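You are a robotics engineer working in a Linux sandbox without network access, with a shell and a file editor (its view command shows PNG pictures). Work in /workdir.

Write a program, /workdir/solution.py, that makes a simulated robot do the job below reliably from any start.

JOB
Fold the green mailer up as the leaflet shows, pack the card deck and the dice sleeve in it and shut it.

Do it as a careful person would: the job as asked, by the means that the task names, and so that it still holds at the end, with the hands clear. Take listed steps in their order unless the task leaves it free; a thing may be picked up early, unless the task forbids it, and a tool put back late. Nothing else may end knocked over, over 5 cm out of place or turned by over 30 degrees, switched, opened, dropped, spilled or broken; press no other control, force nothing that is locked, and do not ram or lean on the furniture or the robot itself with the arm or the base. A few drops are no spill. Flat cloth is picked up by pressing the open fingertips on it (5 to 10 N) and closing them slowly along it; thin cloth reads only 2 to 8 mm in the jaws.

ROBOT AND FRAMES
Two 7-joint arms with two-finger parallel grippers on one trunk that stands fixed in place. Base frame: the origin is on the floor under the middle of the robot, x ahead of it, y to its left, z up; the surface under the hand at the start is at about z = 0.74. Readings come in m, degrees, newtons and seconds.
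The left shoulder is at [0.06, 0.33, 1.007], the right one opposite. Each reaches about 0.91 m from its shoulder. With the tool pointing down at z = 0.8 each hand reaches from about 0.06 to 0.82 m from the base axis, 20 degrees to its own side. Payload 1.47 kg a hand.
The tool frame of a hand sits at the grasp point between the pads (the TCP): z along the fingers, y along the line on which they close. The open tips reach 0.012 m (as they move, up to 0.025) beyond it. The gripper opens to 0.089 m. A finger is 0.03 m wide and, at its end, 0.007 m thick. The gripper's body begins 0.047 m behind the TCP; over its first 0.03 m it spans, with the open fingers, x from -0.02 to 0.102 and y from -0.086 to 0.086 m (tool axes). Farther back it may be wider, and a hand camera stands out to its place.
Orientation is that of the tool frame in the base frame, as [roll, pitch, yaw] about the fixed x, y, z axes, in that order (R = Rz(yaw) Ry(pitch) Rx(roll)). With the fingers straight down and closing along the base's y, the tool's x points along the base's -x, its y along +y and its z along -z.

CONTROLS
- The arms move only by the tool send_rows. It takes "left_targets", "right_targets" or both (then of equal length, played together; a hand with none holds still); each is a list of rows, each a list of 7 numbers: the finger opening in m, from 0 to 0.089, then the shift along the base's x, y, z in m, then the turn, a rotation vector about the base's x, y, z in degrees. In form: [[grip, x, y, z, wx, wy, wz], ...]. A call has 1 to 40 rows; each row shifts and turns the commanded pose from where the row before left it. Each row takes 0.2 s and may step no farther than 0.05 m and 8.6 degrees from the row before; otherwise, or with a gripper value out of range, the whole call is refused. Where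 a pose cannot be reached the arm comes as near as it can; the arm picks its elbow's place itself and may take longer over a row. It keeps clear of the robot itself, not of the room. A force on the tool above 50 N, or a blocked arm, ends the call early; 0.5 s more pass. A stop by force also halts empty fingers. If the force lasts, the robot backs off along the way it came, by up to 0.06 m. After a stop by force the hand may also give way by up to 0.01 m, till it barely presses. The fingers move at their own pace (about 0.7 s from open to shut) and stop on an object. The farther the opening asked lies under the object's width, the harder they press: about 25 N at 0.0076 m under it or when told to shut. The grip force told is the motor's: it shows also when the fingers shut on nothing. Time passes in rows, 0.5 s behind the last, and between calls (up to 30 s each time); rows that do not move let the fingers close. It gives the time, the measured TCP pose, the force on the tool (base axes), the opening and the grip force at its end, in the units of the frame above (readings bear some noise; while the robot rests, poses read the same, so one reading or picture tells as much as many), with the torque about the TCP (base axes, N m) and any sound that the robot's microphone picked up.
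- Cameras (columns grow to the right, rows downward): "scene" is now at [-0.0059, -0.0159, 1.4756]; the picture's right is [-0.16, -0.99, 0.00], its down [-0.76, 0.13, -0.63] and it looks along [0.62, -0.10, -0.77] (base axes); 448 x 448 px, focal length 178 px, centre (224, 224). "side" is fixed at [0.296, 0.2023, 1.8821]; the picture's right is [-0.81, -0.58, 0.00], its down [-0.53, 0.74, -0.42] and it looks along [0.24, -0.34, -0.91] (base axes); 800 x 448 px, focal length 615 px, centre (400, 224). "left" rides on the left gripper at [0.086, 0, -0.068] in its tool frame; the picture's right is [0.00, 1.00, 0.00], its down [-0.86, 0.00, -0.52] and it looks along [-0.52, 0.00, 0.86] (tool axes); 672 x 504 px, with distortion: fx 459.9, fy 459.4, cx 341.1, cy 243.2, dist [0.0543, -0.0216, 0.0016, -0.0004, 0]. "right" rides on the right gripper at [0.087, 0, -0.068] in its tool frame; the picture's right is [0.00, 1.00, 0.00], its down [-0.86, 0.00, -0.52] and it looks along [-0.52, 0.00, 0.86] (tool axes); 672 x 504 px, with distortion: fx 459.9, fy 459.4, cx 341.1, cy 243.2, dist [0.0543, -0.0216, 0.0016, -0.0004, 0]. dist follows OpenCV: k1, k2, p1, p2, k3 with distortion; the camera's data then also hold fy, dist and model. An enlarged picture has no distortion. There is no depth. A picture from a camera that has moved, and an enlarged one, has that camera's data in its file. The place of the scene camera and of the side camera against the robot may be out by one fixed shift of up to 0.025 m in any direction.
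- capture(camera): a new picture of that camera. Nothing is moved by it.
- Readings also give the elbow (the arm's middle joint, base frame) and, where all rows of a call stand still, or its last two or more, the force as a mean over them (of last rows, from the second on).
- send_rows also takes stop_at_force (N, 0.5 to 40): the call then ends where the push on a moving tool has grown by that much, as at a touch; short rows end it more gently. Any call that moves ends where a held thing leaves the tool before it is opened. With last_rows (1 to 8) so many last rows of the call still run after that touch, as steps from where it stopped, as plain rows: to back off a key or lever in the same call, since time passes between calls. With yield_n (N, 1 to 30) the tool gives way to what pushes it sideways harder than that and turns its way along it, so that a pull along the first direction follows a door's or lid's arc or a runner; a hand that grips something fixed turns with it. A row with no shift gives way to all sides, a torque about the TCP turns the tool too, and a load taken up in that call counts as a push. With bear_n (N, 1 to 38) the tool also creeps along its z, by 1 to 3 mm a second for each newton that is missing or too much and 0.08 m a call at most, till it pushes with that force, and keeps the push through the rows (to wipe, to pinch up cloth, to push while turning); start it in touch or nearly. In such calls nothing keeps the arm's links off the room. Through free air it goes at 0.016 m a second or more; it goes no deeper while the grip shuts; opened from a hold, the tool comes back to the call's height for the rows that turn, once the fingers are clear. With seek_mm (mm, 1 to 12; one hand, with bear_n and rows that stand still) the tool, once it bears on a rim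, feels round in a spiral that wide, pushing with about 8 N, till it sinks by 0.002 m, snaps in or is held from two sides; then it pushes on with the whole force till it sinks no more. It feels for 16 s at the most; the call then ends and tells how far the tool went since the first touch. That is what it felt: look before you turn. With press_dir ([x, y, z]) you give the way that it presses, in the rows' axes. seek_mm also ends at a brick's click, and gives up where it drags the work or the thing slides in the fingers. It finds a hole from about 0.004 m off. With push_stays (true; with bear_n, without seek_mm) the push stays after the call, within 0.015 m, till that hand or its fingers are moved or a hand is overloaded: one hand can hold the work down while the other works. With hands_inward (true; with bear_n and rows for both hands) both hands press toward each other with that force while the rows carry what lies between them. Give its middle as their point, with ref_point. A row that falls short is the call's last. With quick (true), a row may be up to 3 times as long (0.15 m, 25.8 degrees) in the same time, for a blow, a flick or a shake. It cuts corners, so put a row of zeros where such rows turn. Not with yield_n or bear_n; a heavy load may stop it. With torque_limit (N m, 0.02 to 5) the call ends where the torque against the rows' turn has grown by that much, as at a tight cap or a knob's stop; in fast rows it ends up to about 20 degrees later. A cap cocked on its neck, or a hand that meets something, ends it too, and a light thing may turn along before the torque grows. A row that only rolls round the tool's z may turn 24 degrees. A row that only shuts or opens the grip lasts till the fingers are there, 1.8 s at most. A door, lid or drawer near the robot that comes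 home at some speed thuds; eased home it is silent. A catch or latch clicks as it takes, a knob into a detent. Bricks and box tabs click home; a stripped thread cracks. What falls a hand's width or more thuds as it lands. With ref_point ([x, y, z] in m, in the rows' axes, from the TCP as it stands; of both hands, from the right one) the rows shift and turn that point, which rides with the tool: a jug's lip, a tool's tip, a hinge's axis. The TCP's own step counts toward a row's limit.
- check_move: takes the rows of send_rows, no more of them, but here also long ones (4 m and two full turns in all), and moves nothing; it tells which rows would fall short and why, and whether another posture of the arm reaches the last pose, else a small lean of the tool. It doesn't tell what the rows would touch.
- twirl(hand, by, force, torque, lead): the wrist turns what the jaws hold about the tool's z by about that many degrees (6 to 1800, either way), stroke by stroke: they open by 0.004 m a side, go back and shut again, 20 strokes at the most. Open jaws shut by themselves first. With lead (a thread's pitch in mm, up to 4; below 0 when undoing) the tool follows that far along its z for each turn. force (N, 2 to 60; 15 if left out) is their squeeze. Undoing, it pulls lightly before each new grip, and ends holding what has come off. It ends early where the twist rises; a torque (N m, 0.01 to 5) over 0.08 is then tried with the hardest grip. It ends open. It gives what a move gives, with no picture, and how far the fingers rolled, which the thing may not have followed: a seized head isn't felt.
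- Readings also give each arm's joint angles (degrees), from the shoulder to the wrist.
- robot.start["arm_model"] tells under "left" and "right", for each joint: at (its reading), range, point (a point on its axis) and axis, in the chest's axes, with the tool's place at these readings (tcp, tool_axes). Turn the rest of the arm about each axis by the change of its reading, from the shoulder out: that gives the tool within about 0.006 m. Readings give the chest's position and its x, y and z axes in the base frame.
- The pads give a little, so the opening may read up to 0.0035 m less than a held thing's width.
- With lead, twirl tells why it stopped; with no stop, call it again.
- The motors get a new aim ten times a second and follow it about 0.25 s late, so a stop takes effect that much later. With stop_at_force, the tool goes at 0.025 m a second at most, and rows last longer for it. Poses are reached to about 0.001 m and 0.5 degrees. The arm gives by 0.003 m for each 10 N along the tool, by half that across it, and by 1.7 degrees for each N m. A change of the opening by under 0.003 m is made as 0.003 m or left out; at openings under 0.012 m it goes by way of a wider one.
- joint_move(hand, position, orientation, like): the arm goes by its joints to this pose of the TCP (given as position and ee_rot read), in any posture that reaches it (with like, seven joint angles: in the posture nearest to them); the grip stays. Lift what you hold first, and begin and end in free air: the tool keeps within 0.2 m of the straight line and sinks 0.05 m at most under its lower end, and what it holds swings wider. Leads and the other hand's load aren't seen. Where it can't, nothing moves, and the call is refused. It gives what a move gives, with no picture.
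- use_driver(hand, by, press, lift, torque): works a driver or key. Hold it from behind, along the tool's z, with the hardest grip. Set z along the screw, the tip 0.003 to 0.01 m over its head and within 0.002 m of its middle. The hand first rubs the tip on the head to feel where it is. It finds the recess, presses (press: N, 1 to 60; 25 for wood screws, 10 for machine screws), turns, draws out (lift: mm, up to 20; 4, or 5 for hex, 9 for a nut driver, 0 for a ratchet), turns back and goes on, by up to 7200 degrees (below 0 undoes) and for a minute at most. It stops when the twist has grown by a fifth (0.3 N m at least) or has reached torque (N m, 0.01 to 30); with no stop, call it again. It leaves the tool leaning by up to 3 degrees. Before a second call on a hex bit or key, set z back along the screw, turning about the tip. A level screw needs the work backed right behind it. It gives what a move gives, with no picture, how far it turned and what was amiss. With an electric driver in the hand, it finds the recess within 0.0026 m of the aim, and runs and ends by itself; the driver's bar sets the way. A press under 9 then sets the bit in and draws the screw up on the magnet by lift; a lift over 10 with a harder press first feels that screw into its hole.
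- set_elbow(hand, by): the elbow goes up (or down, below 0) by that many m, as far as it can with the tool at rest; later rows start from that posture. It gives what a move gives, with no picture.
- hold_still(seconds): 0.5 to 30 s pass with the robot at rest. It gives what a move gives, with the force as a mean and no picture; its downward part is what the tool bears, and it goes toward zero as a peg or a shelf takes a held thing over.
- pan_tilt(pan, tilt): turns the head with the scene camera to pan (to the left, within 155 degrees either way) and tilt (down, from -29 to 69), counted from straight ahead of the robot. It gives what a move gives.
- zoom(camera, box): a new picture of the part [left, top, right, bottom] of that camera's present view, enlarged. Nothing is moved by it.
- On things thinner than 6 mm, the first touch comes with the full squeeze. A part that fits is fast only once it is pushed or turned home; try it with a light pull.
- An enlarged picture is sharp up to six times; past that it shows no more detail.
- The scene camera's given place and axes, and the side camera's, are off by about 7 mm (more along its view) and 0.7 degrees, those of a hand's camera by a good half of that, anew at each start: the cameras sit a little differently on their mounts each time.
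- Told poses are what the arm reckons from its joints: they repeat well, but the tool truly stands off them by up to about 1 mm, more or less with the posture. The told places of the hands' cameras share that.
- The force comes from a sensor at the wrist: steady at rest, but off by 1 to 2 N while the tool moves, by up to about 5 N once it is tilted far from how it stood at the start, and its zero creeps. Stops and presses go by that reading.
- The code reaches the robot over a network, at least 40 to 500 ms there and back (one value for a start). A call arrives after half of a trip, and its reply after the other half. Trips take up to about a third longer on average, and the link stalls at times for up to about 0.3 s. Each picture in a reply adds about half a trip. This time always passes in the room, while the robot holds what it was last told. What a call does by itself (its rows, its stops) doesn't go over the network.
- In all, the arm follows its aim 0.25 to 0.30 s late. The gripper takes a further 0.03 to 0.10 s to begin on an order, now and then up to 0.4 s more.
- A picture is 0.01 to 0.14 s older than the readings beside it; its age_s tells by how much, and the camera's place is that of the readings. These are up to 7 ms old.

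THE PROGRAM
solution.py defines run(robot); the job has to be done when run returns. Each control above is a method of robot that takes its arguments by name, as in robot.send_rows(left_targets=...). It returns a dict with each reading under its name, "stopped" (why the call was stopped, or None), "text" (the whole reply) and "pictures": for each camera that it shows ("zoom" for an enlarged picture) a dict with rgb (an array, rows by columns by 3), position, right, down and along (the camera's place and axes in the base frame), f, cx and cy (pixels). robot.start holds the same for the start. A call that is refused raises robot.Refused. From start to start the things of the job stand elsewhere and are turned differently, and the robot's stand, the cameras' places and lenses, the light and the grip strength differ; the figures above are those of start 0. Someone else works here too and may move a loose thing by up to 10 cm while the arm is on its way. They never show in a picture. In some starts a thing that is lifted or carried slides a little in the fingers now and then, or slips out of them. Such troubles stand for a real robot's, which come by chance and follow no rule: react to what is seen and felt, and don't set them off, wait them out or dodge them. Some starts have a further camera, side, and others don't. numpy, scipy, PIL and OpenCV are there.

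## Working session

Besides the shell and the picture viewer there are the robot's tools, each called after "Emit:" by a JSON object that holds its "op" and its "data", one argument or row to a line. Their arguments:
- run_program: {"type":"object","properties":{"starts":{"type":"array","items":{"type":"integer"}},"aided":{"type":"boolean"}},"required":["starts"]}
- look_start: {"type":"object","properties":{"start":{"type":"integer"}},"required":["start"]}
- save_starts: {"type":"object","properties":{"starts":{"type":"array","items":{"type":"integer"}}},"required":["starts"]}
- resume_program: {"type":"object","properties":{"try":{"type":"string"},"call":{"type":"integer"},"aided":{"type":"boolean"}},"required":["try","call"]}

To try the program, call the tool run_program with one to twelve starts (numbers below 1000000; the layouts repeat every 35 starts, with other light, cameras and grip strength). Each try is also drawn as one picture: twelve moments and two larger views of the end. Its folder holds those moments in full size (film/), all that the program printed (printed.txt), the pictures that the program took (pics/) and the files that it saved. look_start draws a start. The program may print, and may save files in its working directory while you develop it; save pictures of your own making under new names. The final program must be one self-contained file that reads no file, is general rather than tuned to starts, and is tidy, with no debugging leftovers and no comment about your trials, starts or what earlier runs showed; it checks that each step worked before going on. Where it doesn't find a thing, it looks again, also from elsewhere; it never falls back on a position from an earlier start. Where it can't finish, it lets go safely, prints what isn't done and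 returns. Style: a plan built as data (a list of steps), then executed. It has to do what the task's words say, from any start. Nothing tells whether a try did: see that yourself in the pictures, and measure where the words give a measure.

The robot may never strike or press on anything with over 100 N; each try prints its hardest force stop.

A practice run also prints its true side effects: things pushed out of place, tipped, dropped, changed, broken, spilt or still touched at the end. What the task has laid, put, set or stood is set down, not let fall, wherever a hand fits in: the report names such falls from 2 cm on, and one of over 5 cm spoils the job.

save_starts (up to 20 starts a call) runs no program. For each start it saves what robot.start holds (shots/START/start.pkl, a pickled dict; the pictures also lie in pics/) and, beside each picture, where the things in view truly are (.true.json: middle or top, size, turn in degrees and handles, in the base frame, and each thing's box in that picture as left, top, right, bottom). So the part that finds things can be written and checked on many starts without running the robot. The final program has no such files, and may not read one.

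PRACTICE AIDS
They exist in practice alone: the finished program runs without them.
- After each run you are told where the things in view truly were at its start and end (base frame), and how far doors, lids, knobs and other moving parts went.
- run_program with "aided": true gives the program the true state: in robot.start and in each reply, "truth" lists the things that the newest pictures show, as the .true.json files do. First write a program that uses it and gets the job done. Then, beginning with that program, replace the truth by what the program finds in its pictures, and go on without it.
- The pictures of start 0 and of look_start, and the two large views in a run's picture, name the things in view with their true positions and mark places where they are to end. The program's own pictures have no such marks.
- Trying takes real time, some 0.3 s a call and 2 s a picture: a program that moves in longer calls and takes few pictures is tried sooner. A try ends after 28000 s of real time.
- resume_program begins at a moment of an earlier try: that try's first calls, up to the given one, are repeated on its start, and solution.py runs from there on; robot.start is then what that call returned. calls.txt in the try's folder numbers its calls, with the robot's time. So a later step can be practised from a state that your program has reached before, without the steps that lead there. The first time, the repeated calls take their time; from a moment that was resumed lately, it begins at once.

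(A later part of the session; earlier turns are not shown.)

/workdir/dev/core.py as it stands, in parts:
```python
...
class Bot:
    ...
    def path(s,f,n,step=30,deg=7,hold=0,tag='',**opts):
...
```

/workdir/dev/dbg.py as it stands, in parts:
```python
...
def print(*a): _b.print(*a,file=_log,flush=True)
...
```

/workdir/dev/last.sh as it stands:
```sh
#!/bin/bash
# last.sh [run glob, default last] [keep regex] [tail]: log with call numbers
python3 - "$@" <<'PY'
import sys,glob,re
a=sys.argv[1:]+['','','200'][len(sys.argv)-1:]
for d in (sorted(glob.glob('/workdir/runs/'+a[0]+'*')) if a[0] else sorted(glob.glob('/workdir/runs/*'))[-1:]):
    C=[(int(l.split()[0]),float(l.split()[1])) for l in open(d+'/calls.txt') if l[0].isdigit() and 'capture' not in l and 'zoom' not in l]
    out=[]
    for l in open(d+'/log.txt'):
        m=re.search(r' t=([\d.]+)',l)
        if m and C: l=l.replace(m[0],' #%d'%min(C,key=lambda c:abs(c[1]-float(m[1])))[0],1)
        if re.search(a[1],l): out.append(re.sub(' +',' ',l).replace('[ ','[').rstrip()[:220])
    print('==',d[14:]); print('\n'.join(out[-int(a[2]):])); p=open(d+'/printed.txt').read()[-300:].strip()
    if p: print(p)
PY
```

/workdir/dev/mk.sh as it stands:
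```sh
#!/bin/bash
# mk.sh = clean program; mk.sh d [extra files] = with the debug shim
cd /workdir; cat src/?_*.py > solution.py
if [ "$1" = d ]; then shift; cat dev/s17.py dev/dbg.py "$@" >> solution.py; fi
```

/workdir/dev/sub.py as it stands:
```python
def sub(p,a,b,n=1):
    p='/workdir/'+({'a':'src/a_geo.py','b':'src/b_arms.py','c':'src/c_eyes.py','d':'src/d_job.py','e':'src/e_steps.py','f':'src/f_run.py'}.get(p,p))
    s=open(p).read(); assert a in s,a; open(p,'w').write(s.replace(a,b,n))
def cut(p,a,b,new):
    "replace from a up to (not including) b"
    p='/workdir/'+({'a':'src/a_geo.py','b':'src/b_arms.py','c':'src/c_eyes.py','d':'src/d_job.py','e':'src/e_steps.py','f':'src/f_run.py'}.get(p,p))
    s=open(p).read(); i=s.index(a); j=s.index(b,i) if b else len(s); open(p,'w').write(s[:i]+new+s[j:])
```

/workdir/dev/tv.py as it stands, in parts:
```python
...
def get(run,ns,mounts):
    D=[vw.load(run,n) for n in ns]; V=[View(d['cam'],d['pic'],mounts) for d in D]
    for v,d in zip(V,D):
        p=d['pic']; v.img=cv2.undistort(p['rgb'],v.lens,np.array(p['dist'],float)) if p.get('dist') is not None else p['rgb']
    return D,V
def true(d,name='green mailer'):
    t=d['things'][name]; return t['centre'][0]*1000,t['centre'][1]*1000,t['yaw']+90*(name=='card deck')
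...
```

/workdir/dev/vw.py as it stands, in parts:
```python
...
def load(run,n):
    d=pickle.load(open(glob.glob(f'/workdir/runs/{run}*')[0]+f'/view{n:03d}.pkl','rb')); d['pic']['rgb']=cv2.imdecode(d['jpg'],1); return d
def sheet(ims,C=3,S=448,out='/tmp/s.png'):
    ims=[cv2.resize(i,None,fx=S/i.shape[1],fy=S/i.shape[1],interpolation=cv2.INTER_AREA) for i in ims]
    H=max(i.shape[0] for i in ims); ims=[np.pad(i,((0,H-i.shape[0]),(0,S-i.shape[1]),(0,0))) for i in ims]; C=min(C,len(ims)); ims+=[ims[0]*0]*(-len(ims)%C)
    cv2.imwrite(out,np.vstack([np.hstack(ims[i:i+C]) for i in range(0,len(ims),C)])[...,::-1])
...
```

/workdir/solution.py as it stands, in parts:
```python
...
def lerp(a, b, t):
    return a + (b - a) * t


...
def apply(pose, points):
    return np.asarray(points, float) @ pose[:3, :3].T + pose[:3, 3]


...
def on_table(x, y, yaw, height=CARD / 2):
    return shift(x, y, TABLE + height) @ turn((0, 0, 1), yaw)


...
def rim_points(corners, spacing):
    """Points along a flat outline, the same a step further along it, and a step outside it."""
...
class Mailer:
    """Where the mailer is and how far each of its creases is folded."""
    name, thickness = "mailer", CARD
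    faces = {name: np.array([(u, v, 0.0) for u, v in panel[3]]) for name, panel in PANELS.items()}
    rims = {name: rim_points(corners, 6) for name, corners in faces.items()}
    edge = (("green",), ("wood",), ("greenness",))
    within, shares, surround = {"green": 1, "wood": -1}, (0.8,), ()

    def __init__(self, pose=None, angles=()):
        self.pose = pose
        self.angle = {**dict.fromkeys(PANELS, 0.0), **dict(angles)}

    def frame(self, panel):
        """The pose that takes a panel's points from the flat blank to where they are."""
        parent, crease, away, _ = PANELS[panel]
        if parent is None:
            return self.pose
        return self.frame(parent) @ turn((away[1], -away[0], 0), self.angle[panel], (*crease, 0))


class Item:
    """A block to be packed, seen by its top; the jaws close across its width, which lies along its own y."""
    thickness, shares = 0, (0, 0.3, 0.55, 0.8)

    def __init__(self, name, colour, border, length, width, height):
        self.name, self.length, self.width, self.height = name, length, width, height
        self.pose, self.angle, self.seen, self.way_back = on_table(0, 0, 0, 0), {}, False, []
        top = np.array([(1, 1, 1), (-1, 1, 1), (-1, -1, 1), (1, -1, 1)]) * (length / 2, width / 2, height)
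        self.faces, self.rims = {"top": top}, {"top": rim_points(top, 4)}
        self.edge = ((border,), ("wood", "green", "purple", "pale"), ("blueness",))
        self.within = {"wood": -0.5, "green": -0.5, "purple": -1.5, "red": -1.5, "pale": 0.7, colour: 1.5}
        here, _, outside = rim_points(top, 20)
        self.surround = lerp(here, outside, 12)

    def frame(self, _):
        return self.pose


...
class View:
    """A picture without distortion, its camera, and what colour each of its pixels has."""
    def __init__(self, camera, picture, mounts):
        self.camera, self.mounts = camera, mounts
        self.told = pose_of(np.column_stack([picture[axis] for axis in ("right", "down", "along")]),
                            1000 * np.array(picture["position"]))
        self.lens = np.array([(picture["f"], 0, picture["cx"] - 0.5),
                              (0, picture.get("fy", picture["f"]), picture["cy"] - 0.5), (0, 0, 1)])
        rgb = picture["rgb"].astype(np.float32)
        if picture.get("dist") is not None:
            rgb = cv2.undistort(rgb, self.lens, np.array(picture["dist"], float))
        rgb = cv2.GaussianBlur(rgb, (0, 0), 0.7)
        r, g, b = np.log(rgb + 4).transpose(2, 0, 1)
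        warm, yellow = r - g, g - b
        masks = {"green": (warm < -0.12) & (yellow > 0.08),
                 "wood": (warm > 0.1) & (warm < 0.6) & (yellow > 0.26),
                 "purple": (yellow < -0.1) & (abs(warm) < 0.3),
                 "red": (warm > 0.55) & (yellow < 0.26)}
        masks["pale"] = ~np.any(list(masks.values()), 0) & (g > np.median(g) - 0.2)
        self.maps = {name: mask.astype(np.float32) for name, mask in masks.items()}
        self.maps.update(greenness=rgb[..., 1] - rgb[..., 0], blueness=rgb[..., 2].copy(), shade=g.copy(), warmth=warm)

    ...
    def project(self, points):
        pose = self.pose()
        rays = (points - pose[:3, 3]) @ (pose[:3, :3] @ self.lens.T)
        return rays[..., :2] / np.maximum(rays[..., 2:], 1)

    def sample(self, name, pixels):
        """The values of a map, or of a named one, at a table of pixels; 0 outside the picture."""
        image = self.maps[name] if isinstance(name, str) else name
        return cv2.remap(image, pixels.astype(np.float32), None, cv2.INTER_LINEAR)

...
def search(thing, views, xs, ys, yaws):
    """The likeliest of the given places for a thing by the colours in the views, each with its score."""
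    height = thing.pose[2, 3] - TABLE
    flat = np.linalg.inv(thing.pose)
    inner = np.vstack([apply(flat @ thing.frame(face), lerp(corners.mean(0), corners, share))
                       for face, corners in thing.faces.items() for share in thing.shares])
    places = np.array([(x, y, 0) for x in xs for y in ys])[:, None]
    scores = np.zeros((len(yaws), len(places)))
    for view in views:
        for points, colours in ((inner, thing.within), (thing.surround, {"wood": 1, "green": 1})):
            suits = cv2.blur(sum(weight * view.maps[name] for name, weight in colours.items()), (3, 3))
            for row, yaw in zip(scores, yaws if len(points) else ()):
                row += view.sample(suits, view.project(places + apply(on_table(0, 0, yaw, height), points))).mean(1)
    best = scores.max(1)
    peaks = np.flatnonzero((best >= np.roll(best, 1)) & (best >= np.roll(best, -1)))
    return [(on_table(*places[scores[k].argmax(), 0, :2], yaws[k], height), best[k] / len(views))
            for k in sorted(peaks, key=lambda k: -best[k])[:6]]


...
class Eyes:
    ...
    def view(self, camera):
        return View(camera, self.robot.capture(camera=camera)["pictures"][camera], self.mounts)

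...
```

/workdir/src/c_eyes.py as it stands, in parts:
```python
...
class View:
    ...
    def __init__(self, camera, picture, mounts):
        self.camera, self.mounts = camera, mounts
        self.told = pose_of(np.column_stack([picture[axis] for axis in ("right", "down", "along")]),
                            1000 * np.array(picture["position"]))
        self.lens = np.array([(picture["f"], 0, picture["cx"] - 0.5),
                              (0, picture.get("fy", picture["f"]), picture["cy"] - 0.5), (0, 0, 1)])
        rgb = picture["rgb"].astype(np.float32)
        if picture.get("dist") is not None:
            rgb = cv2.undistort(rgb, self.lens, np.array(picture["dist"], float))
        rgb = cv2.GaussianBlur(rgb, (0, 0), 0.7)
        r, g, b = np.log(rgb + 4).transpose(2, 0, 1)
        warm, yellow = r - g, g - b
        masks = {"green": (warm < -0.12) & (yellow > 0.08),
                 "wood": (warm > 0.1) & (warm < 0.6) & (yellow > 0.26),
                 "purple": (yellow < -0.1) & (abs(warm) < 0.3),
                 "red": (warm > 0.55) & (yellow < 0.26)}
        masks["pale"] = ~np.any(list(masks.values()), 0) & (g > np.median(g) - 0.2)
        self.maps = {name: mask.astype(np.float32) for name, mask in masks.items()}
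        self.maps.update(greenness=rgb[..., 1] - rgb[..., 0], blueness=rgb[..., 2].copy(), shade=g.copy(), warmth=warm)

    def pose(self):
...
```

```bash
cd /workdir; cat dev/dbg.py dev/tv.py dev/vw.py dev/sub.py dev/replay.py; ls runs | tail -20; ls runs/048_start2 | tr '\n' ' ' | cut -c1-1500
```

```text
# ======== debug shim ========
import sys as _s, builtins as _b, pickle as _p
_log=open('log.txt','w'); _J=[]; _D=[]; _N=[0]
def print(*a): _b.print(*a,file=_log,flush=True)
_TR={'front wall':'front','back wall':'back','lid':'lid','tuck flap':'tuck'}
for _x in SIDES: _TR.update({NAME[_x]+' '+k:(v,_x) for k,v in{'front ear':'front ear','back ear':'back ear','outer wall':'outer','wall top':'ridge','inner wall':'inner','lid wing':'wing'}.items()})
def _k(p): return p[:2] if isinstance(p,str) else (p[0][0]+('e' if 'ear' in p[0] else '')+'LR'[p[1]>0])
def _where():
    f=_s._getframe(2); o=[]
    while f and f.f_code.co_name not in('run','attempt','carry_out'):
        n=f.f_code.co_name
        if n not in('go','trace','play','sweep','jaws','_play','back_off'): o.append(f'{n}:{f.f_lineno}')
        f=f.f_back
    return '<'.join(x if i==len(o)-1 or i==0 and len(o)>2 else x.split(':')[0] for i,x in enumerate(o))
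_T={}; _A={}; _IN={}
def _take(r):
    for t in r.get('truth',[]):
        o=_T.get(t['name'])
        if o and t['name'] in('card deck','dice sleeve') and not any(getattr(v,'name',0)==t['name'] for v in _J[0].holds.values()) and np.linalg.norm(np.subtract(o['centre'],t['centre']))>.008:
            it=_J[0].deck if t['name'][0]=='c' else _J[0].dice
            if np.linalg.norm(it.pose[:2,3]/1000-t['centre'][:2])>.012 and abs(t['centre'][1])>.1 or t.get('tilt',0)>20: print('  MOVED',t['name'],o['centre'],t['centre'],t['yaw'],t.get('tilt'))
        _T[t['name']]=t
        if 'now' in t: _A[_TR[t['name'][13:]]]=t['now']
def _truth(r):
    o=''
    for t in r.get('truth',[]):
        if t['name']=='green mailer' and _J[0].mailer.pose is not None:
            P=_J[0].mailer.pose; d=np.array(t['centre'])*1000-P[:3,3]; o+=f" dbox={d[0]:.0f},{d[1]:.0f},{d[2]:.0f},{wrap(t['yaw']-yaw_of(P)):.0f}"
    tb=_T.get('green mailer')
    for t in r.get('truth',[]):
        if tb and t['name'] in('card deck','dice sleeve') and not any(getattr(v,'name',0)==t['name'] for v in _J[0].holds.values()):
            q=np.r_[apply(np.linalg.inv(on_table(*np.array(tb['centre'][:2])*1000,tb['yaw'])),np.array(t['centre'])*1000),wrap(t['yaw']-tb['yaw'],180),t.get('tilt',0)]
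            if np.hypot(*q[:2])<80 and np.abs(q-_IN.get(t['name'],0)).max()>2.5: _IN[t['name']]=q; o+=f" IN{t['name'][:4]}="+','.join(f'{x:.0f}' for x in q)
    for s,it in _J[0].holds.items():
        if isinstance(it,Item):
            for t in r.get('truth',[]):
                if t['name']==it.name: o+=' held='+','.join(f'{x:.0f}' for x in apply(np.linalg.inv(_J[0].arms.pose(s)),np.array(t['centre'])*1000))+f" tilt={t.get('tilt')}"
    return o+' '+' '.join(f"{_k(_TR[t['name'][13:]])}={t['now']:.0f}" for t in r.get('truth',[]) if 'now' in t and min(abs(t['now']),abs(t['now']-90))>2.5)
_play0=Arms.play
def _play(self,frames,**k):
    try: _play0(self,frames,**k)
    finally:
        r=self.reply; _take(r); o=f"{_where()} t={r['time_s']:.1f}"
        for s in frames[0]:
            if self.aim[s][2,3]>1000: continue
            _q=self.reading(s,'joint angles'); _l=np.degrees(self.kinematics[s].limits); _m=np.minimum(_q-_l[:,0],_l[:,1]-_q)
            if (_m.min()<8 or _q[5]<0) and not hasattr(type(self.robot),'fake'): o+=f' !!J{_m.argmin()+1}:'+','.join(f'{x:.0f}' for x in _q)
            e=(self.pose(s)-frames[-1][s][0])[:3,3]; o+=f" |{NAME[s][0]} e={','.join(f'{x:.0f}' for x in e)} F={','.join(f'{x:.0f}' for x in self.reading(s,'force'))} g={self.opening(s):.1f}"
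        odd=[str(v)[:160] for k_,v in r.items() if 'reach' in k_ or k_=='stopped' and v]+[l[:60] for l in r['text'].splitlines() if 'heard' in l]
        if '|' in o or odd: print(o.replace('-0,','0,').replace('-0 ','0 ')+_truth(r),*(['!!']+odd if odd else []))
Arms.play=_play
_post0=Kinematics.posture
def _post(self,poses):
    q,m=_post0(self,poses)
    if m<8 and len(poses)>1: print('  !! margin',round(m),np.round(q).astype(int).tolist(),_where())
    return q,m
Kinematics.posture=_post
_init0=Job.__init__
def _init(self,robot):
    _J.append(self)
    if 'arm_model' not in robot.start: robot.start.update(_S17)
    _init0(self,robot)
Job.__init__=_init
_view0=Eyes.view
def _view(self,camera,*a):
    r=self.robot.capture(camera=camera); _take(r); j=_J[0]
    _D.append(dict(where=_where(),cam=camera,t=j.arms.reply['time_s'],truth=r.get('truth'),known=dict(_A),mounts=dict(self.mounts),things={k:v for k,v in _T.items() if 'now' not in v},pose=j.mailer.pose,angle=dict(j.mailer.angle),holds={s:str(v) for s,v in j.holds.items()},
        pic={k:v for k,v in r['pictures'][camera].items() if k!='rgb'},jpg=cv2.imencode('.png',r['pictures'][camera]['rgb'])[1]))
    if not hasattr(type(self.robot),'fake'): _p.dump(_D[-1],open(f'view{len(_D):03d}.pkl','wb'))
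    return View(camera,r['pictures'][camera],self.mounts)
Eyes.view=_view
def _terr(th,name,per=360):
    t=_T.get(name)
    if not t: return np.round([*th.pose[:2,3],yaw_of(th.pose)]).tolist()
    return 'err='+','.join(f'{x:.1f}' for x in (*(th.pose[:2,3]-np.array(t['centre'][:2])*1000),wrap(yaw_of(th.pose)-t['yaw']-90*(name=='card deck'),per)))
_Q=[0]; _fit0=fit
def fit(*a,**k): _Q[0]=_fit0(*a,**k); return _Q[0]
_look0=Job.look
def _look(self,*c):
    if hasattr(type(self.eyes.robot),'fake'):
        [self.view_from(s,self.lookout(s)) for s in self.free_hands()]; self.eyes.robot.fake(self); return []
    n=len(_D); r=_look0(self,*c); m=self.mailer
    if len(_D)>n: print('  look',_where().split('<')[-1],f'v{len(_D)} q={_Q[0]:.2f}',_terr(m,'green mailer'),' '.join(f'{_k(k)}={m.angle[k]:.0f}/{_A.get(k,0):.0f}' for k in dict.fromkeys(('front','back','lid')+tuple(c)) if abs(m.angle[k])>3 or k in c),f'edge={self.edge}'*int(m.angle['front']<20))
    return r
Job.look=_look
_li0=locate_item; _se0=search; _S=[0]
def search(*a): r=_se0(*a); _S[0]=r[0][1]; return r
def locate_item(item,*a,**k):
    _Q[0]=0; r=_li0(item,*a,**k); print('  item',item.name[:4],_where().split('<')[0],f'v{len(_D)} {r} s={_S[0]:.2f} q={_Q[0]:.2f}',_terr(item,item.name,180) if r else ''); return r
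_ag0=agreement
def agreement(*a):
    r=_ag0(*a)
    if r<.85: print('  agree',_where(),f'v{len(_D)} {r:.2f}')
    return r
def _fake(r):
    global survey,calibrate,locate_item,agreement,table_edge,packed,View
    def survey(job):
        job.edge=r.edge; [job.stand_by(s) for s in SIDES]; job.mailer.pose=on_table(*r.box)
        for it,p in zip((job.deck,job.dice),r.items): it.pose=on_table(*p,0); it.seen=True
    locate_item=agreement=lambda *a,**k:1; table_edge=lambda v:None; View=lambda *a:None; globals()['fit']=lambda *a,**k:1; n=[0]
    def packed(job,item): job.look(); n[0]+=1; return n[0]%2==0 or n[0]>4
# ---- step dumps / resume
import base64 as _64
_RES=None; _END=99
class _Count:
    def __init__(s,r): s._r=r; s.start=r.start; s.Refused=r.Refused
    def __getattr__(s,n):
        f=getattr(s._r,n)
        def g(**k): _N[0]+=1; return f(**k)
        return g
def _state(job):
    return dict(job={k:v for k,v in job.__dict__.items() if k not in('arms','eyes','mailer','deck','dice','holds','sight','sighted')},holds=dict(job.holds),things={k:dict(pose=getattr(job,k).pose,angle=dict(getattr(job,k).angle),seen=getattr(getattr(job,k),'seen',0)) for k in('mailer','deck','dice')},
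        aim=job.arms.aim,grip=job.arms.grip,eyes={k:v for k,v in job.eyes.__dict__.items() if k!='robot'},A=_A,T=_T,call=_N[0],start={k:job.arms.robot.start[k] for k in('arm_model','chest axes','chest position')})
_plan0=plan
def plan(job):
    steps=_plan0(job); first=0
    if _RES:
        first,st=_RES; job.__dict__.update(st['job']); job.holds=st['holds']; job.eyes.__dict__.update(st['eyes']); _A.update(st['A']); _T.update(st['T']); _N[0]=st['call']
        for k,v in st['things'].items(): getattr(job,k).__dict__.update(v)
        if st['aim']: job.arms.aim=st['aim']
        job.arms.grip=st['grip']
    def wrapped(i,f):
        def attempt(job,*a):
            print(f'STEP {i} {f.__name__} call={_N[0]}')
            if not hasattr(type(job.arms.robot),'fake') and not any(isinstance(v,Item) for v in job.holds.values()): _p.dump(_state(job),open(f'state{i:02d}_{_N[0]}.pkl','wb'))
            return f(job,*a)
        return attempt
    return [(s[0],wrapped(i,s[1]),*s[2:]) for i,s in enumerate(steps)][first:_END]
_run0=run
def run(robot):
    if hasattr(type(robot),'fake'): _fake(robot)
    if _RES: robot.start.update(_RES[1]['start'])
    _run0(robot if hasattr(type(robot),'fake') else _Count(robot))
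"test helpers for the vision"
import sys,glob,pickle,time,cv2,numpy as np,vw
from solution import *
import solution as S
np.set_printoptions(precision=2,suppress=True,linewidth=200)
TR={'front wall':'front','back wall':'back','lid':'lid','tuck flap':'tuck'}
for x in SIDES: TR.update({NAME[x]+' '+k:(v,x) for k,v in{'front ear':'front ear','back ear':'back ear','outer wall':'outer','wall top':'ridge','inner wall':'inner','lid wing':'wing'}.items()})
def get(run,ns,mounts):
    D=[vw.load(run,n) for n in ns]; V=[View(d['cam'],d['pic'],mounts) for d in D]
    for v,d in zip(V,D):
        p=d['pic']; v.img=cv2.undistort(p['rgb'],v.lens,np.array(p['dist'],float)) if p.get('dist') is not None else p['rgb']
    return D,V
def true(d,name='green mailer'):
    t=d['things'][name]; return t['centre'][0]*1000,t['centre'][1]*1000,t['yaw']+90*(name=='card deck')
def err(th,t,per=360): return np.array([th.pose[0,3]-t[0],th.pose[1,3]-t[1],wrap(yaw_of(th.pose)-t[2],per)])
def draw(th,v,k=2,allp=False):
    im=cv2.resize((255*(v.img/255)**.8).astype(np.uint8),None,fx=k,fy=k,interpolation=cv2.INTER_CUBIC); px,n=rims(th,v); f,nn,pl,_=match_outline(th,v,4)
    P=lambda p:tuple(np.int32(np.clip((p+.5)*k-.5,-9999,9999)*16))
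    if allp:
        for p in px: cv2.circle(im,P(p),12,(0,200,255),-1,cv2.LINE_AA,4)
    e=pl-np.sum(px[f]*nn,1)
    for p,a,d in zip(px[f],nn,e): cv2.circle(im,P(p),14,(255,255,0),-1,cv2.LINE_AA,4); cv2.line(im,P(p),P(p+a*d*8),(255,0,0),1,cv2.LINE_AA,4)
    return im
"vw.py run n1,n2.. [cols] [cell]: contact sheet of saved views"
import sys,glob,pickle,cv2,numpy as np
def load(run,n):
    d=pickle.load(open(glob.glob(f'/workdir/runs/{run}*')[0]+f'/view{n:03d}.pkl','rb')); d['pic']['rgb']=cv2.imdecode(d['jpg'],1); return d
def sheet(ims,C=3,S=448,out='/tmp/s.png'):
    ims=[cv2.resize(i,None,fx=S/i.shape[1],fy=S/i.shape[1],interpolation=cv2.INTER_AREA) for i in ims]
    H=max(i.shape[0] for i in ims); ims=[np.pad(i,((0,H-i.shape[0]),(0,S-i.shape[1]),(0,0))) for i in ims]; C=min(C,len(ims)); ims+=[ims[0]*0]*(-len(ims)%C)
    cv2.imwrite(out,np.vstack([np.hstack(ims[i:i+C]) for i in range(0,len(ims),C)])[...,::-1])
if __name__=='__main__':
    ims=[]
    for n in sys.argv[2].split(','):
        i=load(sys.argv[1],int(n))['pic']['rgb']; i=(255*(i/255)**.8).astype(np.uint8); cv2.putText(i,n,(4,24),0,.9,(255,255,0),2); ims.append(i)
    sheet(ims,*map(int,sys.argv[3:]))
def sub(p,a,b,n=1):
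    p='/workdir/'+({'a':'src/a_geo.py','b':'src/b_arms.py','c':'src/c_eyes.py','d':'src/d_job.py','e':'src/e_steps.py','f':'src/f_run.py'}.get(p,p))
    s=open(p).read(); assert a in s,a; open(p,'w').write(s.replace(a,b,n))
def cut(p,a,b,new):
    "replace from a up to (not including) b"
    p='/workdir/'+({'a':'src/a_geo.py','b':'src/b_arms.py','c':'src/c_eyes.py','d':'src/d_job.py','e':'src/e_steps.py','f':'src/f_run.py'}.get(p,p))
    s=open(p).read(); i=s.index(a); j=s.index(b,i) if b else len(s); open(p,'w').write(s[:i]+new+s[j:])
"smoke test of the vision on recorded views"
from tv import *
E_=lambda s:[("front ear",s),("back ear",s)]
for ns,cr in (([2,3],[]),([33],['front']),([34,35],['back']),([37,38],E_(1)),([40],E_(-1)),([45,46],[('outer',1)]),([60,61],['tuck',('wing',1),('wing',-1)]),([63,64],['lid']),([65,66],['lid'])):
    D,V=get('042_start3',ns,{}); V[0].mounts.update(D[0]['mounts']); m=Mailer(D[0]['pose'],D[0]['angle']); t0=time.time()
    for k in range(2): r=locate_mailer(m,V,around(m.pose,130,10),cr)
    m.pose=shift(60,-70,0)@m.pose@turn((0,0,1),20); r2=locate_mailer(m,V,around(m.pose,130,10),cr)
    print(ns,r,r2,err(m,true(D[0])),[(round(m.angle[c]),D[-1]['known'][c]) for c in cr],round(time.time()-t0))
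043_start8
043_start9
044_start01
044_start10
044_start11
044_start12
044_start4
044_start6
044_start7
044_start8
045_start6
046_start6
047_start1
048_start0
048_start11
048_start12
048_start2
048_start5
048_start9
049_start6
calls.txt film film.png log.txt pics printed.txt solution.py state00_0.pkl state01_13.pkl state02_34.pkl state02_54.pkl state02_61.pkl state02_68.pkl view001.pkl view002.pkl view003.pkl view004.pkl view005.pkl view006.pkl view007.pkl view008.pkl view009.pkl view010.pkl view011.pkl view012.pkl view013.pkl view014.pkl view015.pkl view016.pkl 
```

```bash
cd /workdir; dev/last.sh 048_start2 'view|step|Could|locate|hover' 40
```

```text
== 048_start2
swing:373<hover<find<clear_away:1112 #19 |l e=0,0,1 F=0,0,0 g=88.8 dbox=0,-1,0,0
hover:1037<find<clear_away:1112 #20 |l e=0,0,0 F=0,0,0 g=88.8 dbox=0,-1,0,0
 item card hover:1038 v7 True s=2.18 q=0.87 err=0.4,2.9,-0.2
 !! margin -111 [18, 59, 0, 42, 0, 77, 52] reachable_grip:1079<hover<find<clear_away:1112
hover:1037<find<clear_away:1112 #22 |l e=0,0,0 F=0,0,0 g=88.8 dbox=0,-1,0,0
 item card hover:1038 v8 True s=2.15 q=0.87 err=-0.8,2.9,-0.3
 !! margin -101 [18, 59, 0, 42, 0, 77, 52] reachable_grip:1079<hover<find<clear_away:1112
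 !! margin -906 [9, 61, -13, 43, 12, 73, 21] reachable_grip:1079<hover<find<clear_away:1112
 !! margin -505 [-156, -92, 56, 42, 117, 96, 11] reachable_grip:1079<hover<find<clear_away:1112
 !! margin -272 [4, 63, -2, 40, -1, 61, 28] reachable_grip:1079<hover<find<clear_away:1112
swing:373<hover<find<clear_away:1112 #41 |r e=0,0,1 F=0,0,0 g=88.8 dbox=0,-1,0,0
hover:1037<find<clear_away:1112 #42 |r e=0,0,0 F=0,0,0 g=66.0 dbox=0,-1,0,0
 item dice hover:1038 v10 True s=1.58 q=0.49 err=147.2,203.9,63.4
 !! margin -961 [8, 82, 5, 2, -6, 90, 94] reachable_grip:1079<hover<find<clear_away:1112
 !! margin -927 [-1, 61, 11, 43, -1, 72, 93] reachable_grip:1079<hover<find<clear_away:1112
 !! margin -723 [3, 84, 14, 1, -1, 85, 90] reachable_grip:1079<hover<find<clear_away:1112
 !! margin -569 [-9, 64, 25, 43, -1, 64, 87] reachable_grip:1079<hover<find<clear_away:1112
 !! margin -541 [-12, 67, 30, 39, 0, 65, 83] reachable_grip:1079<hover<find<clear_away:1112
Could not put the dice sleeve aside: the dice sleeve is out of reach
 !! margin -967 [7, 61, 0, 42, 0, 74, -86] reachable_grip:1079<hover<find<clear_away:1112
 !! margin -964 [-1, 62, 12, 41, -2, 74, -86] reachable_grip:1079<hover<find<clear_away:1112
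 !! margin -773 [-8, 64, 26, 43, -11, 68, -85] reachable_grip:1079<hover<find<clear_away:1112
 !! margin -510 [-9, 63, 24, 45, 1, 60, -94] reachable_grip:1079<hover<find<clear_away:1112
 !! margin -511 [-5, 64, 12, 42, 19, 65, -104] reachable_grip:1079<hover<find<clear_away:1112
Could not put the dice sleeve aside: the dice sleeve is out of reach
 !! margin -967 [7, 61, 0, 42, 0, 74, -86] reachable_grip:1079<hover<find<clear_away:1112
 !! margin -964 [-1, 62, 12, 41, -2, 74, -86] reachable_grip:1079<hover<find<clear_away:1112
 !! margin -773 [-8, 64, 26, 43, -11, 68, -85] reachable_grip:1079<hover<find<clear_away:1112
 !! margin -510 [-9, 63, 24, 45, 1, 60, -94] reachable_grip:1079<hover<find<clear_away:1112
 !! margin -511 [-5, 64, 12, 42, 19, 65, -104] reachable_grip:1079<hover<find<clear_away:1112
Could not put the dice sleeve aside: the dice sleeve is out of reach
 !! margin -967 [7, 61, 0, 42, 0, 74, -86] reachable_grip:1079<hover<find<clear_away:1112
 !! margin -964 [-1, 62, 12, 41, -2, 74, -86] reachable_grip:1079<hover<find<clear_away:1112
 !! margin -773 [-8, 64, 26, 43, -11, 68, -85] reachable_grip:1079<hover<find<clear_away:1112
 !! margin -510 [-9, 63, 24, 45, 1, 60, -94] reachable_grip:1079<hover<find<clear_away:1112
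 !! margin -511 [-5, 64, 12, 42, 19, 65, -104] reachable_grip:1079<hover<find<clear_away:1112
Could not put the dice sleeve aside: the dice sleeve is out of reach
```

```bash
cd /workdir; dev/py dev/vw.py 048_start2 9,10,8 3 520; ls shots | tr '\n' ' '; ls shots/2 shots/2/pics; cat shots/2/pics/000_scene.true.json | head -c 1500
```

```text
0 1 10 11 12 13 14 15 16 17 18 19 2 3 4 5 6 7 8 9 shots/2:
pics
start.pkl

shots/2/pics:
000_left.json
000_left.png
000_left.true.json
000_right.json
000_right.png
000_right.true.json
000_scene.json
000_scene.png
000_scene.true.json
000_side.json
000_side.png
000_side.true.json
{"time_s": 0.0, "things": [{"name": "green mailer", "centre": [0.598, -0.132, 0.741], "size": [0.181, 0.107, 0.002], "yaw": -119.0, "tilt": 0, "foot_top_z": [0.74, 0.742], "box": [207, 258, 248, 284]}, {"name": "card deck", "centre": [0.743, 0.091, 0.751], "size": [0.059, 0.091, 0.019], "yaw": 124.0, "tilt": 1, "foot_top_z": [0.74, 0.761], "box": [172, 246, 191, 262]}, {"name": "green mailer inside", "top": [0.601, -0.134, 0.742], "size": [0.142, 0.081], "yaw": -119.0}, {"name": "dice sleeve", "centre": [0.735, -0.438, 0.751], "size": [0.104, 0.026, 0.022], "yaw": -151.0, "tilt": 0, "foot_top_z": [0.74, 0.762], "box": [267, 235, 284, 249]}]}
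```

View /tmp/s.png

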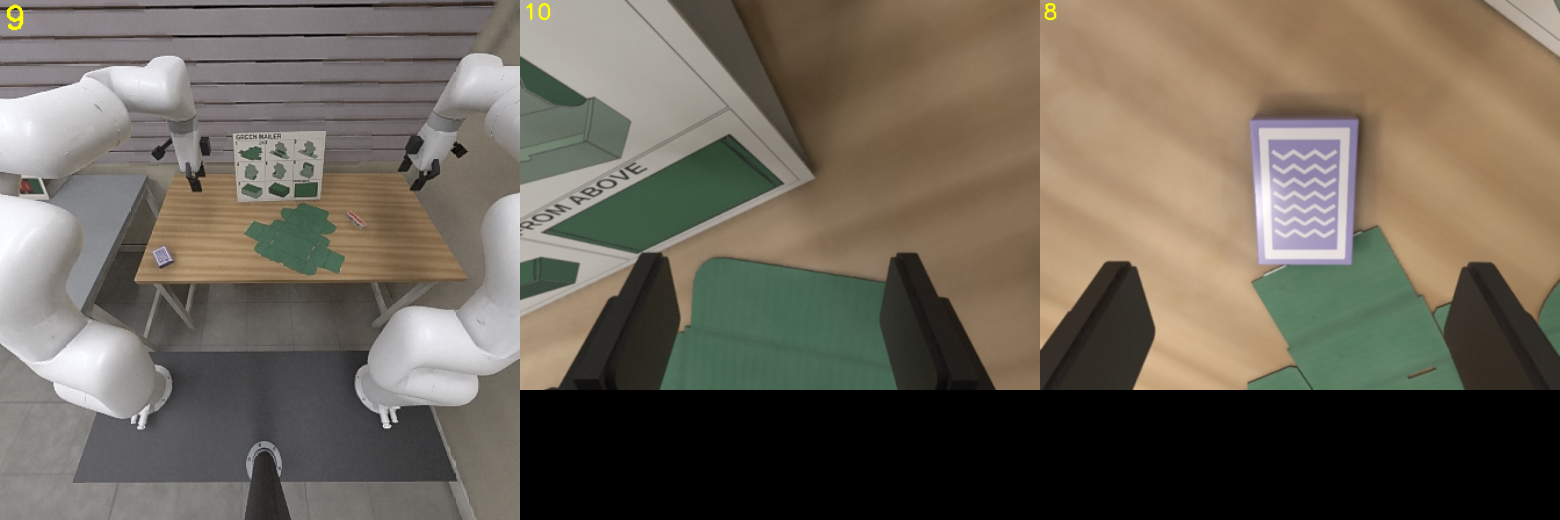

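```bash
cd /workdir; cat > /tmp/ed.py <<'E'
from sub import *
sub('a','''    within, shares, surround = {"green": 1, "wood": -1}, (0.8,), ()
''','')
sub('a','''    def frame(self, panel):
        """The pose that takes''','''    def clues(self):
        """What tells the thing from afar: points in its own frame, the colours due there, and the most they count."""
        flat = Mailer(np.eye(4), self.angle)
        inner = [apply(flat.frame(name), lerp(corners.mean(0), corners, 0.8)) for name, corners in self.faces.items()]
        return [(np.vstack(inner), {"green": 1, "wood": -1}, 1)]

    def frame(self, panel):
        """The pose that takes''')
sub('a','''    thickness, shares = 0, (0, 0.3, 0.55, 0.8)
''','''    thickness = 0
''')
sub('a','self.name, self.length, self.width, self.height = name, length, width, height','self.name, self.colour, self.width, self.height = name, colour, width, height')
cut('a','        self.within = {"wood": -0.5','    def frame(self, _)','''
    def clues(self):
        top = self.faces["top"]
        inner = np.vstack([lerp(top.mean(0), top, share) for share in (0, 0.3, 0.55, 0.8)])
        here, _, outside = rim_points(top, 20)
        return [(inner, {"wood": -0.5, "green": -0.5, "purple": -1.5, "red": -1.5, "pale": 0.7, self.colour: 1.5}, 2),
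                (inner, {self.colour: 4}, 1),
                (lerp(here, outside, 12), {"wood": 1, "green": 1}, 1)]

''')
cut('c','    flat = np.linalg.inv(thing.pose)','    places = np','')
cut('c','        for points, colours in ((inner','    best = scores.max','''        for points, colours, most in thing.clues():
            suits = cv2.blur(sum(weight * view.maps[name] for name, weight in colours.items()), (3, 3))
            for row, yaw in zip(scores, yaws):
                pixels = view.project(places + apply(on_table(0, 0, yaw, height), points))
                row += np.minimum(view.sample(suits, pixels).mean(1), most)
''')
sub('c','"red": (warm > 0.55) & (yellow < 0.26)}','"red": (warm > 0.25) & (yellow < 0.26) & (warm > yellow + 0.12)}')
E
dev/py /tmp/ed.py; grep -n 'length' src/*.py; dev/mk.sh
cat > /tmp/it.py <<'E'
import sys,glob,pickle,json,numpy as np,cv2; sys.path[:0]=['/workdir','/workdir/dev']
from multiprocessing import Pool
from solution import *
def one(f):
    rows=[]
    d=pickle.load(open(f,'rb'))
    if f.endswith('start.pkl'):
        d=dict(cam='scene',pic=d['pictures']['scene'],mounts={},truth=json.load(open(f[:-9]+'pics/000_scene.true.json'))['things'],where='start'); d['things']={t['name']:t for t in d['truth']}
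    else:
        if d['cam']!='scene' and 'hover' not in d['where'] and not 'survey' in d['where']: return []
        d['pic']['rgb']=cv2.imdecode(d['jpg'],1)
    V=View(d['cam'],d['pic'],d['mounts'])
    for it in (Item("card deck","purple","purple",91,59,19),Item("dice sleeve","red","pale",104,26,22)):
        t=d['things'].get(it.name)
        if not t: continue
        c=np.array(t['centre'])*1000
        px=V.project(c); H,W=V.maps['wood'].shape; vis=any(x['name']==it.name for x in d['truth'] or []) and 40<px[0]<W-40 and 40<px[1]<H-(40 if d['cam']=='scene' else 130)
        xs,ys=np.arange(300,900,8),np.arange(-600,601,7)
        p,s=search(it,[V],xs,ys,np.arange(0,180,6))[0]
        ok=np.linalg.norm(p[:2,3]-c[:2])<70
        fs=max(search(it,[V],xs,y,np.arange(0,180,12))[0][1] for y in (ys[ys>c[1]+100],ys[ys<c[1]-100]) if len(y))
        rows.append((d['cam']=='scene',it.name[:4],vis,ok,s,fs,f[9:]))
    return rows
if __name__=='__main__':
    rows=sum(Pool(8).map(one,sorted(glob.glob('/workdir/runs/04[348]*/view*.pkl'))+glob.glob('/workdir/shots/*/start.pkl')),[])
    for sc in (True,False):
        for n in('card','dice'):
            R=[r for r in rows if r[0]==sc and r[1]==n]; T=sorted((round(r[4],2),r[6]) for r in R if r[2] and r[3]); F=sorted((round(r[5],2),r[6]) for r in R)
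            print('scene' if sc else 'hand',n,len(R),'\n true low',T[:4],np.median([t[0] for t in T]),'\n false high',F[-3:],'\n missed',[(round(r[4],2),r[6]) for r in R if r[2] and not r[3]][:8])
E
nproc; time python3 /tmp/it.py
```

```text
src/a_geo.py:190:    def __init__(self, name, colour, border, length, width, height):
src/a_geo.py:193:        top = np.array([(1, 1, 1), (-1, 1, 1), (-1, -1, 1), (1, -1, 1)]) * (length / 2, width / 2, height)
2
scene card 102 
 true low [(np.float64(1.37), 'shots/19/start.pkl'), (np.float64(1.38), 'runs/048_start12/view050.pkl'), (np.float64(1.39), 'runs/048_start12/view009.pkl'), (np.float64(1.39), 'runs/048_start12/view015.pkl')] 2.755 
 false high [(np.float64(1.32), 'runs/048_start9/view001.pkl'), (np.float64(1.33), 'runs/048_start9/view057.pkl'), (np.float64(1.4), 'runs/048_start9/view048.pkl')] 
 missed []
scene dice 102 
 true low [(np.float64(2.74), 'shots/15/start.pkl'), (np.float64(2.75), 'shots/2/start.pkl'), (np.float64(2.82), 'runs/048_start2/view006.pkl'), (np.float64(2.84), 'runs/048_start2/view001.pkl')] 3.145 
 false high [(np.float64(2.29), 'runs/048_start12/view061.pkl'), (np.float64(2.3), 'runs/044_start12/view009.pkl'), (np.float64(2.41), 'shots/19/start.pkl')] 
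 missed []
hand card 166 
 true low [(np.float64(2.7), 'runs/044_start01/view006.pkl'), (np.float64(2.77), 'runs/044_start01/view005.pkl'), (np.float64(2.82), 'runs/044_start01/view008.pkl'), (np.float64(2.89), 'runs/044_start4/view008.pkl')] 3.24 
 false high [(np.float64(1.45), 'runs/048_start12/view005.pkl'), (np.float64(1.45), 'runs/048_start9/view091.pkl'), (np.float64(1.55), 'runs/044_start4/view014.pkl')] 
 missed []
hand dice 166 
 true low [(np.float64(2.43), 'runs/044_start10/view003.pkl'), (np.float64(2.75), 'runs/048_start11/view009.pkl'), (np.float64(2.76), 'runs/048_start9/view091.pkl'), (np.float64(2.79), 'runs/048_start11/view010.pkl')] 3.24 
 false high [(np.float64(2.31), 'runs/048_start12/view007.pkl'), (np.float64(2.32), 'runs/048_start12/view008.pkl'), (np.float64(2.36), 'runs/044_start7/view005.pkl')] 
 missed []
real	6m44.163s
user	10m56.053s
sys	1m43.174s
```

```bash
cd /workdir; cat > /tmp/wb.py <<'E'
import sys,glob,pickle,json,numpy as np,cv2; sys.path[:0]=['/workdir','/workdir/dev']
from solution import *
import vw
ims=[]
for k in range(20):
    d=pickle.load(open(f'/workdir/shots/{k}/start.pkl','rb')); o=f'{k:2d}'
    T={t['name']:t for t in json.load(open(f'/workdir/shots/{k}/pics/000_scene.true.json'))['things']}
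    for cam in ('scene','left','right'):
        V=View(cam,d['pictures'][cam],{}); rgb=cv2.GaussianBlur(d['pictures'][cam]['rgb'].astype(np.float32),(0,0),.7); L=np.log(rgb+4); w=(L[...,0]-L[...,1]).copy(); y=(L[...,1]-L[...,2]).copy()
        px=V.project(np.array([[(x,y_,740.) for x in range(440,700,10)] for y_ in range(-500,500,10)])); m=(V.sample('wood',px)>.9)
        o+=f' | {cam[0]} wood '+(f'{np.median(V.sample(w,px)[m]):.2f} {np.median(V.sample(y,px)[m]):.2f}' if m.sum()>20 else '         ')
        if cam=='scene':
            for n in('green mailer','card deck','dice sleeve'):
                if n in T:
                    px=V.project(np.array(T[n]['centre'])*1000+np.array([[(a,b,10) for a in(-6,0,6)] for b in(-6,0,6)])); o+=f' {n[:2]} {np.median(V.sample(w,px)):5.2f} {np.median(V.sample(y,px)):5.2f}'
    print(o); ims.append(d['pictures']['scene']['rgb'][100:330,60:400])
vw.sheet(ims,5,300)
E
python3 /tmp/wb.py
```

```text
 0 | s wood 0.25 0.42 gr -0.38  0.33 ca  0.09 -0.09 di  0.23  0.18 | l wood 0.27 0.41 | r wood 0.25 0.44
 1 | s wood 0.26 0.39 gr -0.38  0.29 ca  0.10 -0.05 di  0.23  0.11 | l wood 0.27 0.37 | r wood 0.28 0.39
 2 | s wood 0.22 0.34 gr -0.43  0.26 ca  0.06 -0.18 di  0.44  0.11 | l wood 0.24 0.36 | r wood 0.21 0.33
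 3 | s wood 0.23 0.40 gr -0.44  0.33 ca  0.05 -0.15 di  0.21  0.26 | l wood 0.27 0.44 | r wood 0.28 0.46
 4 | s wood 0.27 0.39 gr -0.37  0.30 ca  0.27  0.17 di  0.28  0.41 | l wood 0.33 0.42 | r wood 0.26 0.36
 5 | s wood 0.22 0.40 gr -0.43  0.34 ca  0.05 -0.15 di  0.38  0.14 | l wood 0.27 0.42 | r wood 0.25 0.45
 6 | s wood 0.27 0.44 gr -0.40  0.36 ca  0.10 -0.06 di  0.41  0.17 | l wood 0.26 0.40 | r wood 0.23 0.44
 7 | s wood 0.30 0.44 gr -0.34  0.36 ca  0.12 -0.09 di  0.21  0.30 | l wood 0.26 0.40 | r wood 0.26 0.43
 8 | s wood 0.29 0.48 gr -0.36  0.40 ca  0.12 -0.09 di  0.77  0.18 | l wood 0.27 0.46 | r wood 0.25 0.47
 9 | s wood 0.22 0.42 gr -0.44  0.32 ca  0.06 -0.15 di  0.23  0.40 | l wood 0.27 0.44 | r wood 0.26 0.42
10 | s wood 0.26 0.41 gr -0.37  0.34 ca  0.08 -0.06 di  0.21  0.35 | l wood 0.25 0.39 | r wood 0.22 0.40
11 | s wood 0.28 0.44 gr -0.37  0.34 ca  0.11 -0.03 di  0.63  0.19 | l wood 0.27 0.43 | r wood 0.26 0.44
12 | s wood 0.33 0.47 gr -0.31  0.39 ca  0.15 -0.06 di  0.56  0.22 | l wood 0.27 0.41 | r wood 0.27 0.45
13 | s wood 0.24 0.43 gr -0.44  0.35 ca  0.07 -0.13 di  0.44  0.19 | l wood 0.25 0.42 | r wood 0.25 0.42
14 | s wood 0.25 0.40 gr -0.40  0.33 ca  0.11 -0.02 di  0.51  0.17 | l wood 0.27 0.42 | r wood 0.23 0.39
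15 | s wood 0.28 0.45 gr -0.36  0.37 ca  0.12 -0.09 di  0.23  0.24 | l wood 0.33 0.46 | r wood 0.41 0.53
16 | s wood 0.29 0.43 gr -0.34  0.35 ca  0.11 -0.05 di  0.29  0.44 | l wood 0.27 0.40 | r wood 0.29 0.44
17 | s wood 0.25 0.43 gr -0.40  0.35 ca  0.08 -0.12 di  0.18  0.34 | l wood 0.30 0.47 | r wood 0.31 0.48
18 | s wood 0.28 0.47 gr -0.38  0.40 ca  0.10 -0.08 di  0.29  0.50 | l wood 0.28 0.46 | r wood 0.29 0.48
19 | s wood 0.34 0.47 gr -0.32  0.40 ca  0.18 -0.08 di  0.67  0.19 | l wood 0.23 0.39 | r wood 0.27 0.43
```

View /tmp/s.png

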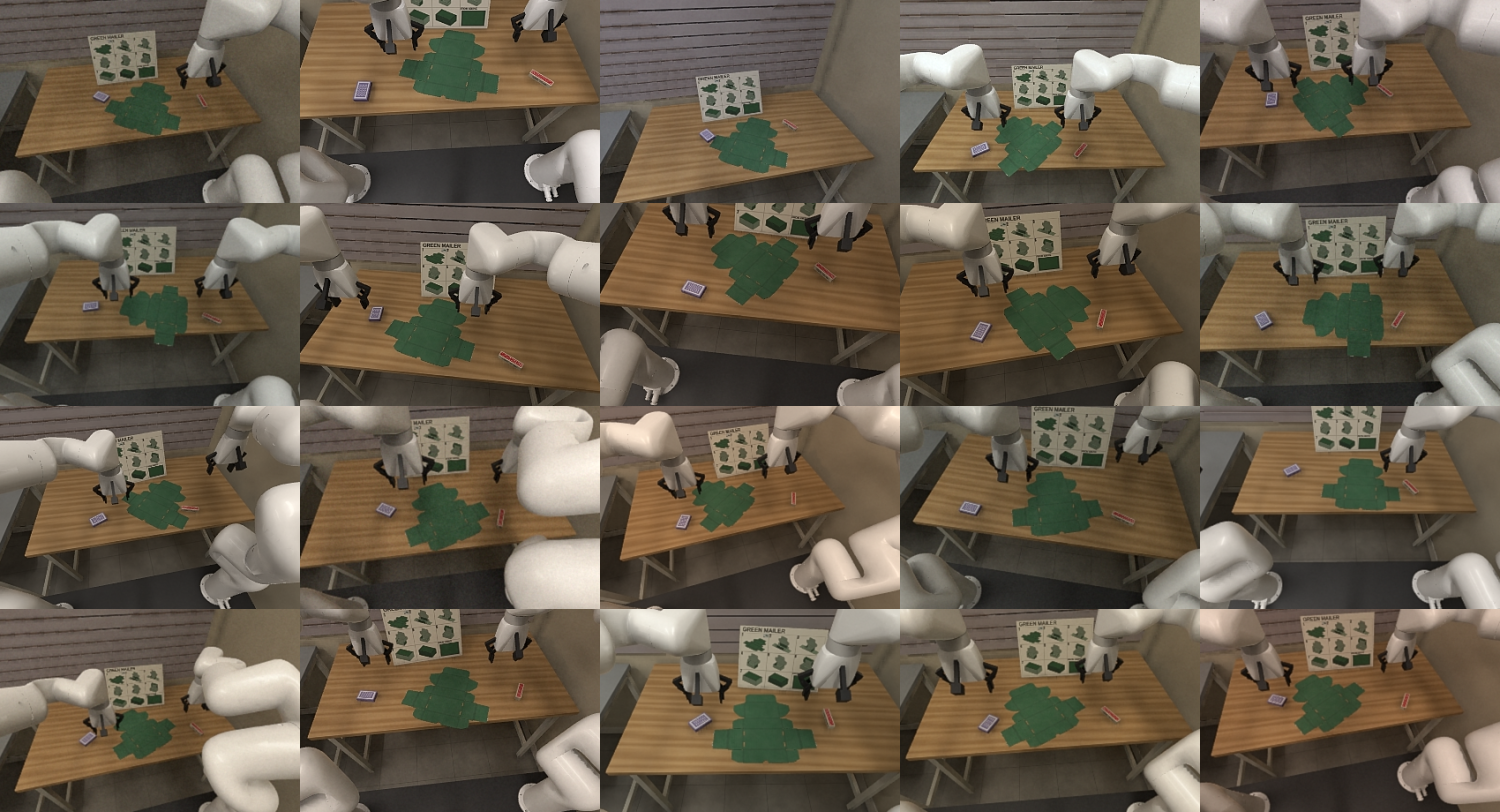

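```bash
cd /workdir; cat > /tmp/ed.py <<'E'
from sub import *
cut('c','        warm, yellow = r - g, g - b','        masks["pale"]','''        warm, yellow = r - g, g - b
        table = (abs(warm - 0.28) < 0.14) & (abs(yellow - 0.45) < 0.14)
        if table.mean() > 0.03:   # the wood's known hue tells the colour cast
            warm, yellow = warm - np.median(warm[table]) + 0.26, yellow - np.median(yellow[table]) + 0.42
        masks = {"green": (warm < -0.12) & (yellow > 0.08),
                 "wood": (warm > 0.1) & (warm < 0.6) & (yellow > 0.26),
                 "purple": (yellow < -0.04) & (abs(warm) < 0.3),
                 "red": (warm > 0.32) & (yellow < 0.26) & (warm > yellow + 0.15)}
''')
E
dev/py /tmp/ed.py; dev/mk.sh
python3 - <<'E'
s=open('/tmp/it.py').read()
s=s.replace("np.arange(300,900,8),np.arange(-600,601,7)","np.arange(300,860,10),np.arange(-600,601,10)").replace("np.arange(0,180,6)","np.arange(0,180,15)").replace("np.arange(0,180,12)","np.arange(0,180,30)").replace('Pool(8)','Pool(2)').replace("round(r[4],2)","round(float(r[4]),2)").replace("round(r[5],2)","round(float(r[5]),2)")
s=s.replace("import sys,","import os;os.environ['OMP_NUM_THREADS']=os.environ['OPENBLAS_NUM_THREADS']='1'\nimport sys,")
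open('/tmp/it.py','w').write(s)
E
time python3 /tmp/it.py
```

```text
scene card 102 
 true low [(2.79, 'runs/048_start0/view007.pkl'), (2.81, 'runs/048_start0/view004.pkl'), (2.82, 'runs/048_start0/view001.pkl'), (2.83, 'runs/043_start0/view004.pkl')] 3.05 
 false high [(1.31, 'shots/16/start.pkl'), (1.34, 'runs/048_start9/view048.pkl'), (1.36, 'runs/048_start9/view057.pkl')] 
 missed []
scene dice 102 
 true low [(2.8, 'runs/048_start2/view001.pkl'), (2.82, 'shots/15/start.pkl'), (2.87, 'runs/048_start2/view006.pkl'), (2.88, 'shots/2/start.pkl')] 3.08 
 false high [(1.34, 'runs/044_start01/view004.pkl'), (1.34, 'runs/044_start01/view009.pkl'), (1.34, 'shots/1/start.pkl')] 
 missed []
hand card 166 
 true low [(2.8, 'runs/044_start4/view008.pkl'), (2.87, 'runs/044_start4/view007.pkl'), (2.95, 'runs/044_start6/view006.pkl'), (3.0, 'runs/044_start10/view062.pkl')] 3.21 
 false high [(2.21, 'runs/043_start8/view009.pkl'), (2.22, 'runs/044_start8/view063.pkl'), (2.25, 'runs/044_start8/view009.pkl')] 
 missed []
hand dice 166 
 true low [(2.36, 'runs/048_start11/view010.pkl'), (2.4, 'runs/048_start11/view009.pkl'), (2.51, 'runs/044_start10/view003.pkl'), (2.67, 'runs/048_start9/view003.pkl')] 3.125 
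 false high [(1.6, 'runs/048_start12/view007.pkl'), (1.66, 'runs/044_start12/view007.pkl'), (1.78, 'runs/044_start8/view059.pkl')] 
 missed []
real	1m17.103s
user	2m21.329s
sys	0m4.108s
```

```bash
cd /workdir; cat > /tmp/mk.py <<'E'
from tv import *
ims=[]
for a in sys.argv[1:]:
    run,n=a.split(':'); D,V=get(run,[int(n)],{}); v=V[0]; m=np.zeros_like(v.img)
    for k,c in dict(wood=(120,80,30),green=(0,160,0),purple=(90,0,255),red=(255,0,0),pale=(220,220,220)).items(): m[v.maps[k]>0]=c
    ims+=[(255*(v.img/255)**.8).astype(np.uint8),m]
vw.sheet(ims,4,380)
E
dev/py /tmp/mk.py 044_start8:9 044_start8:63 048_start11:9 044_start8:59
```

```text
(no output)
```

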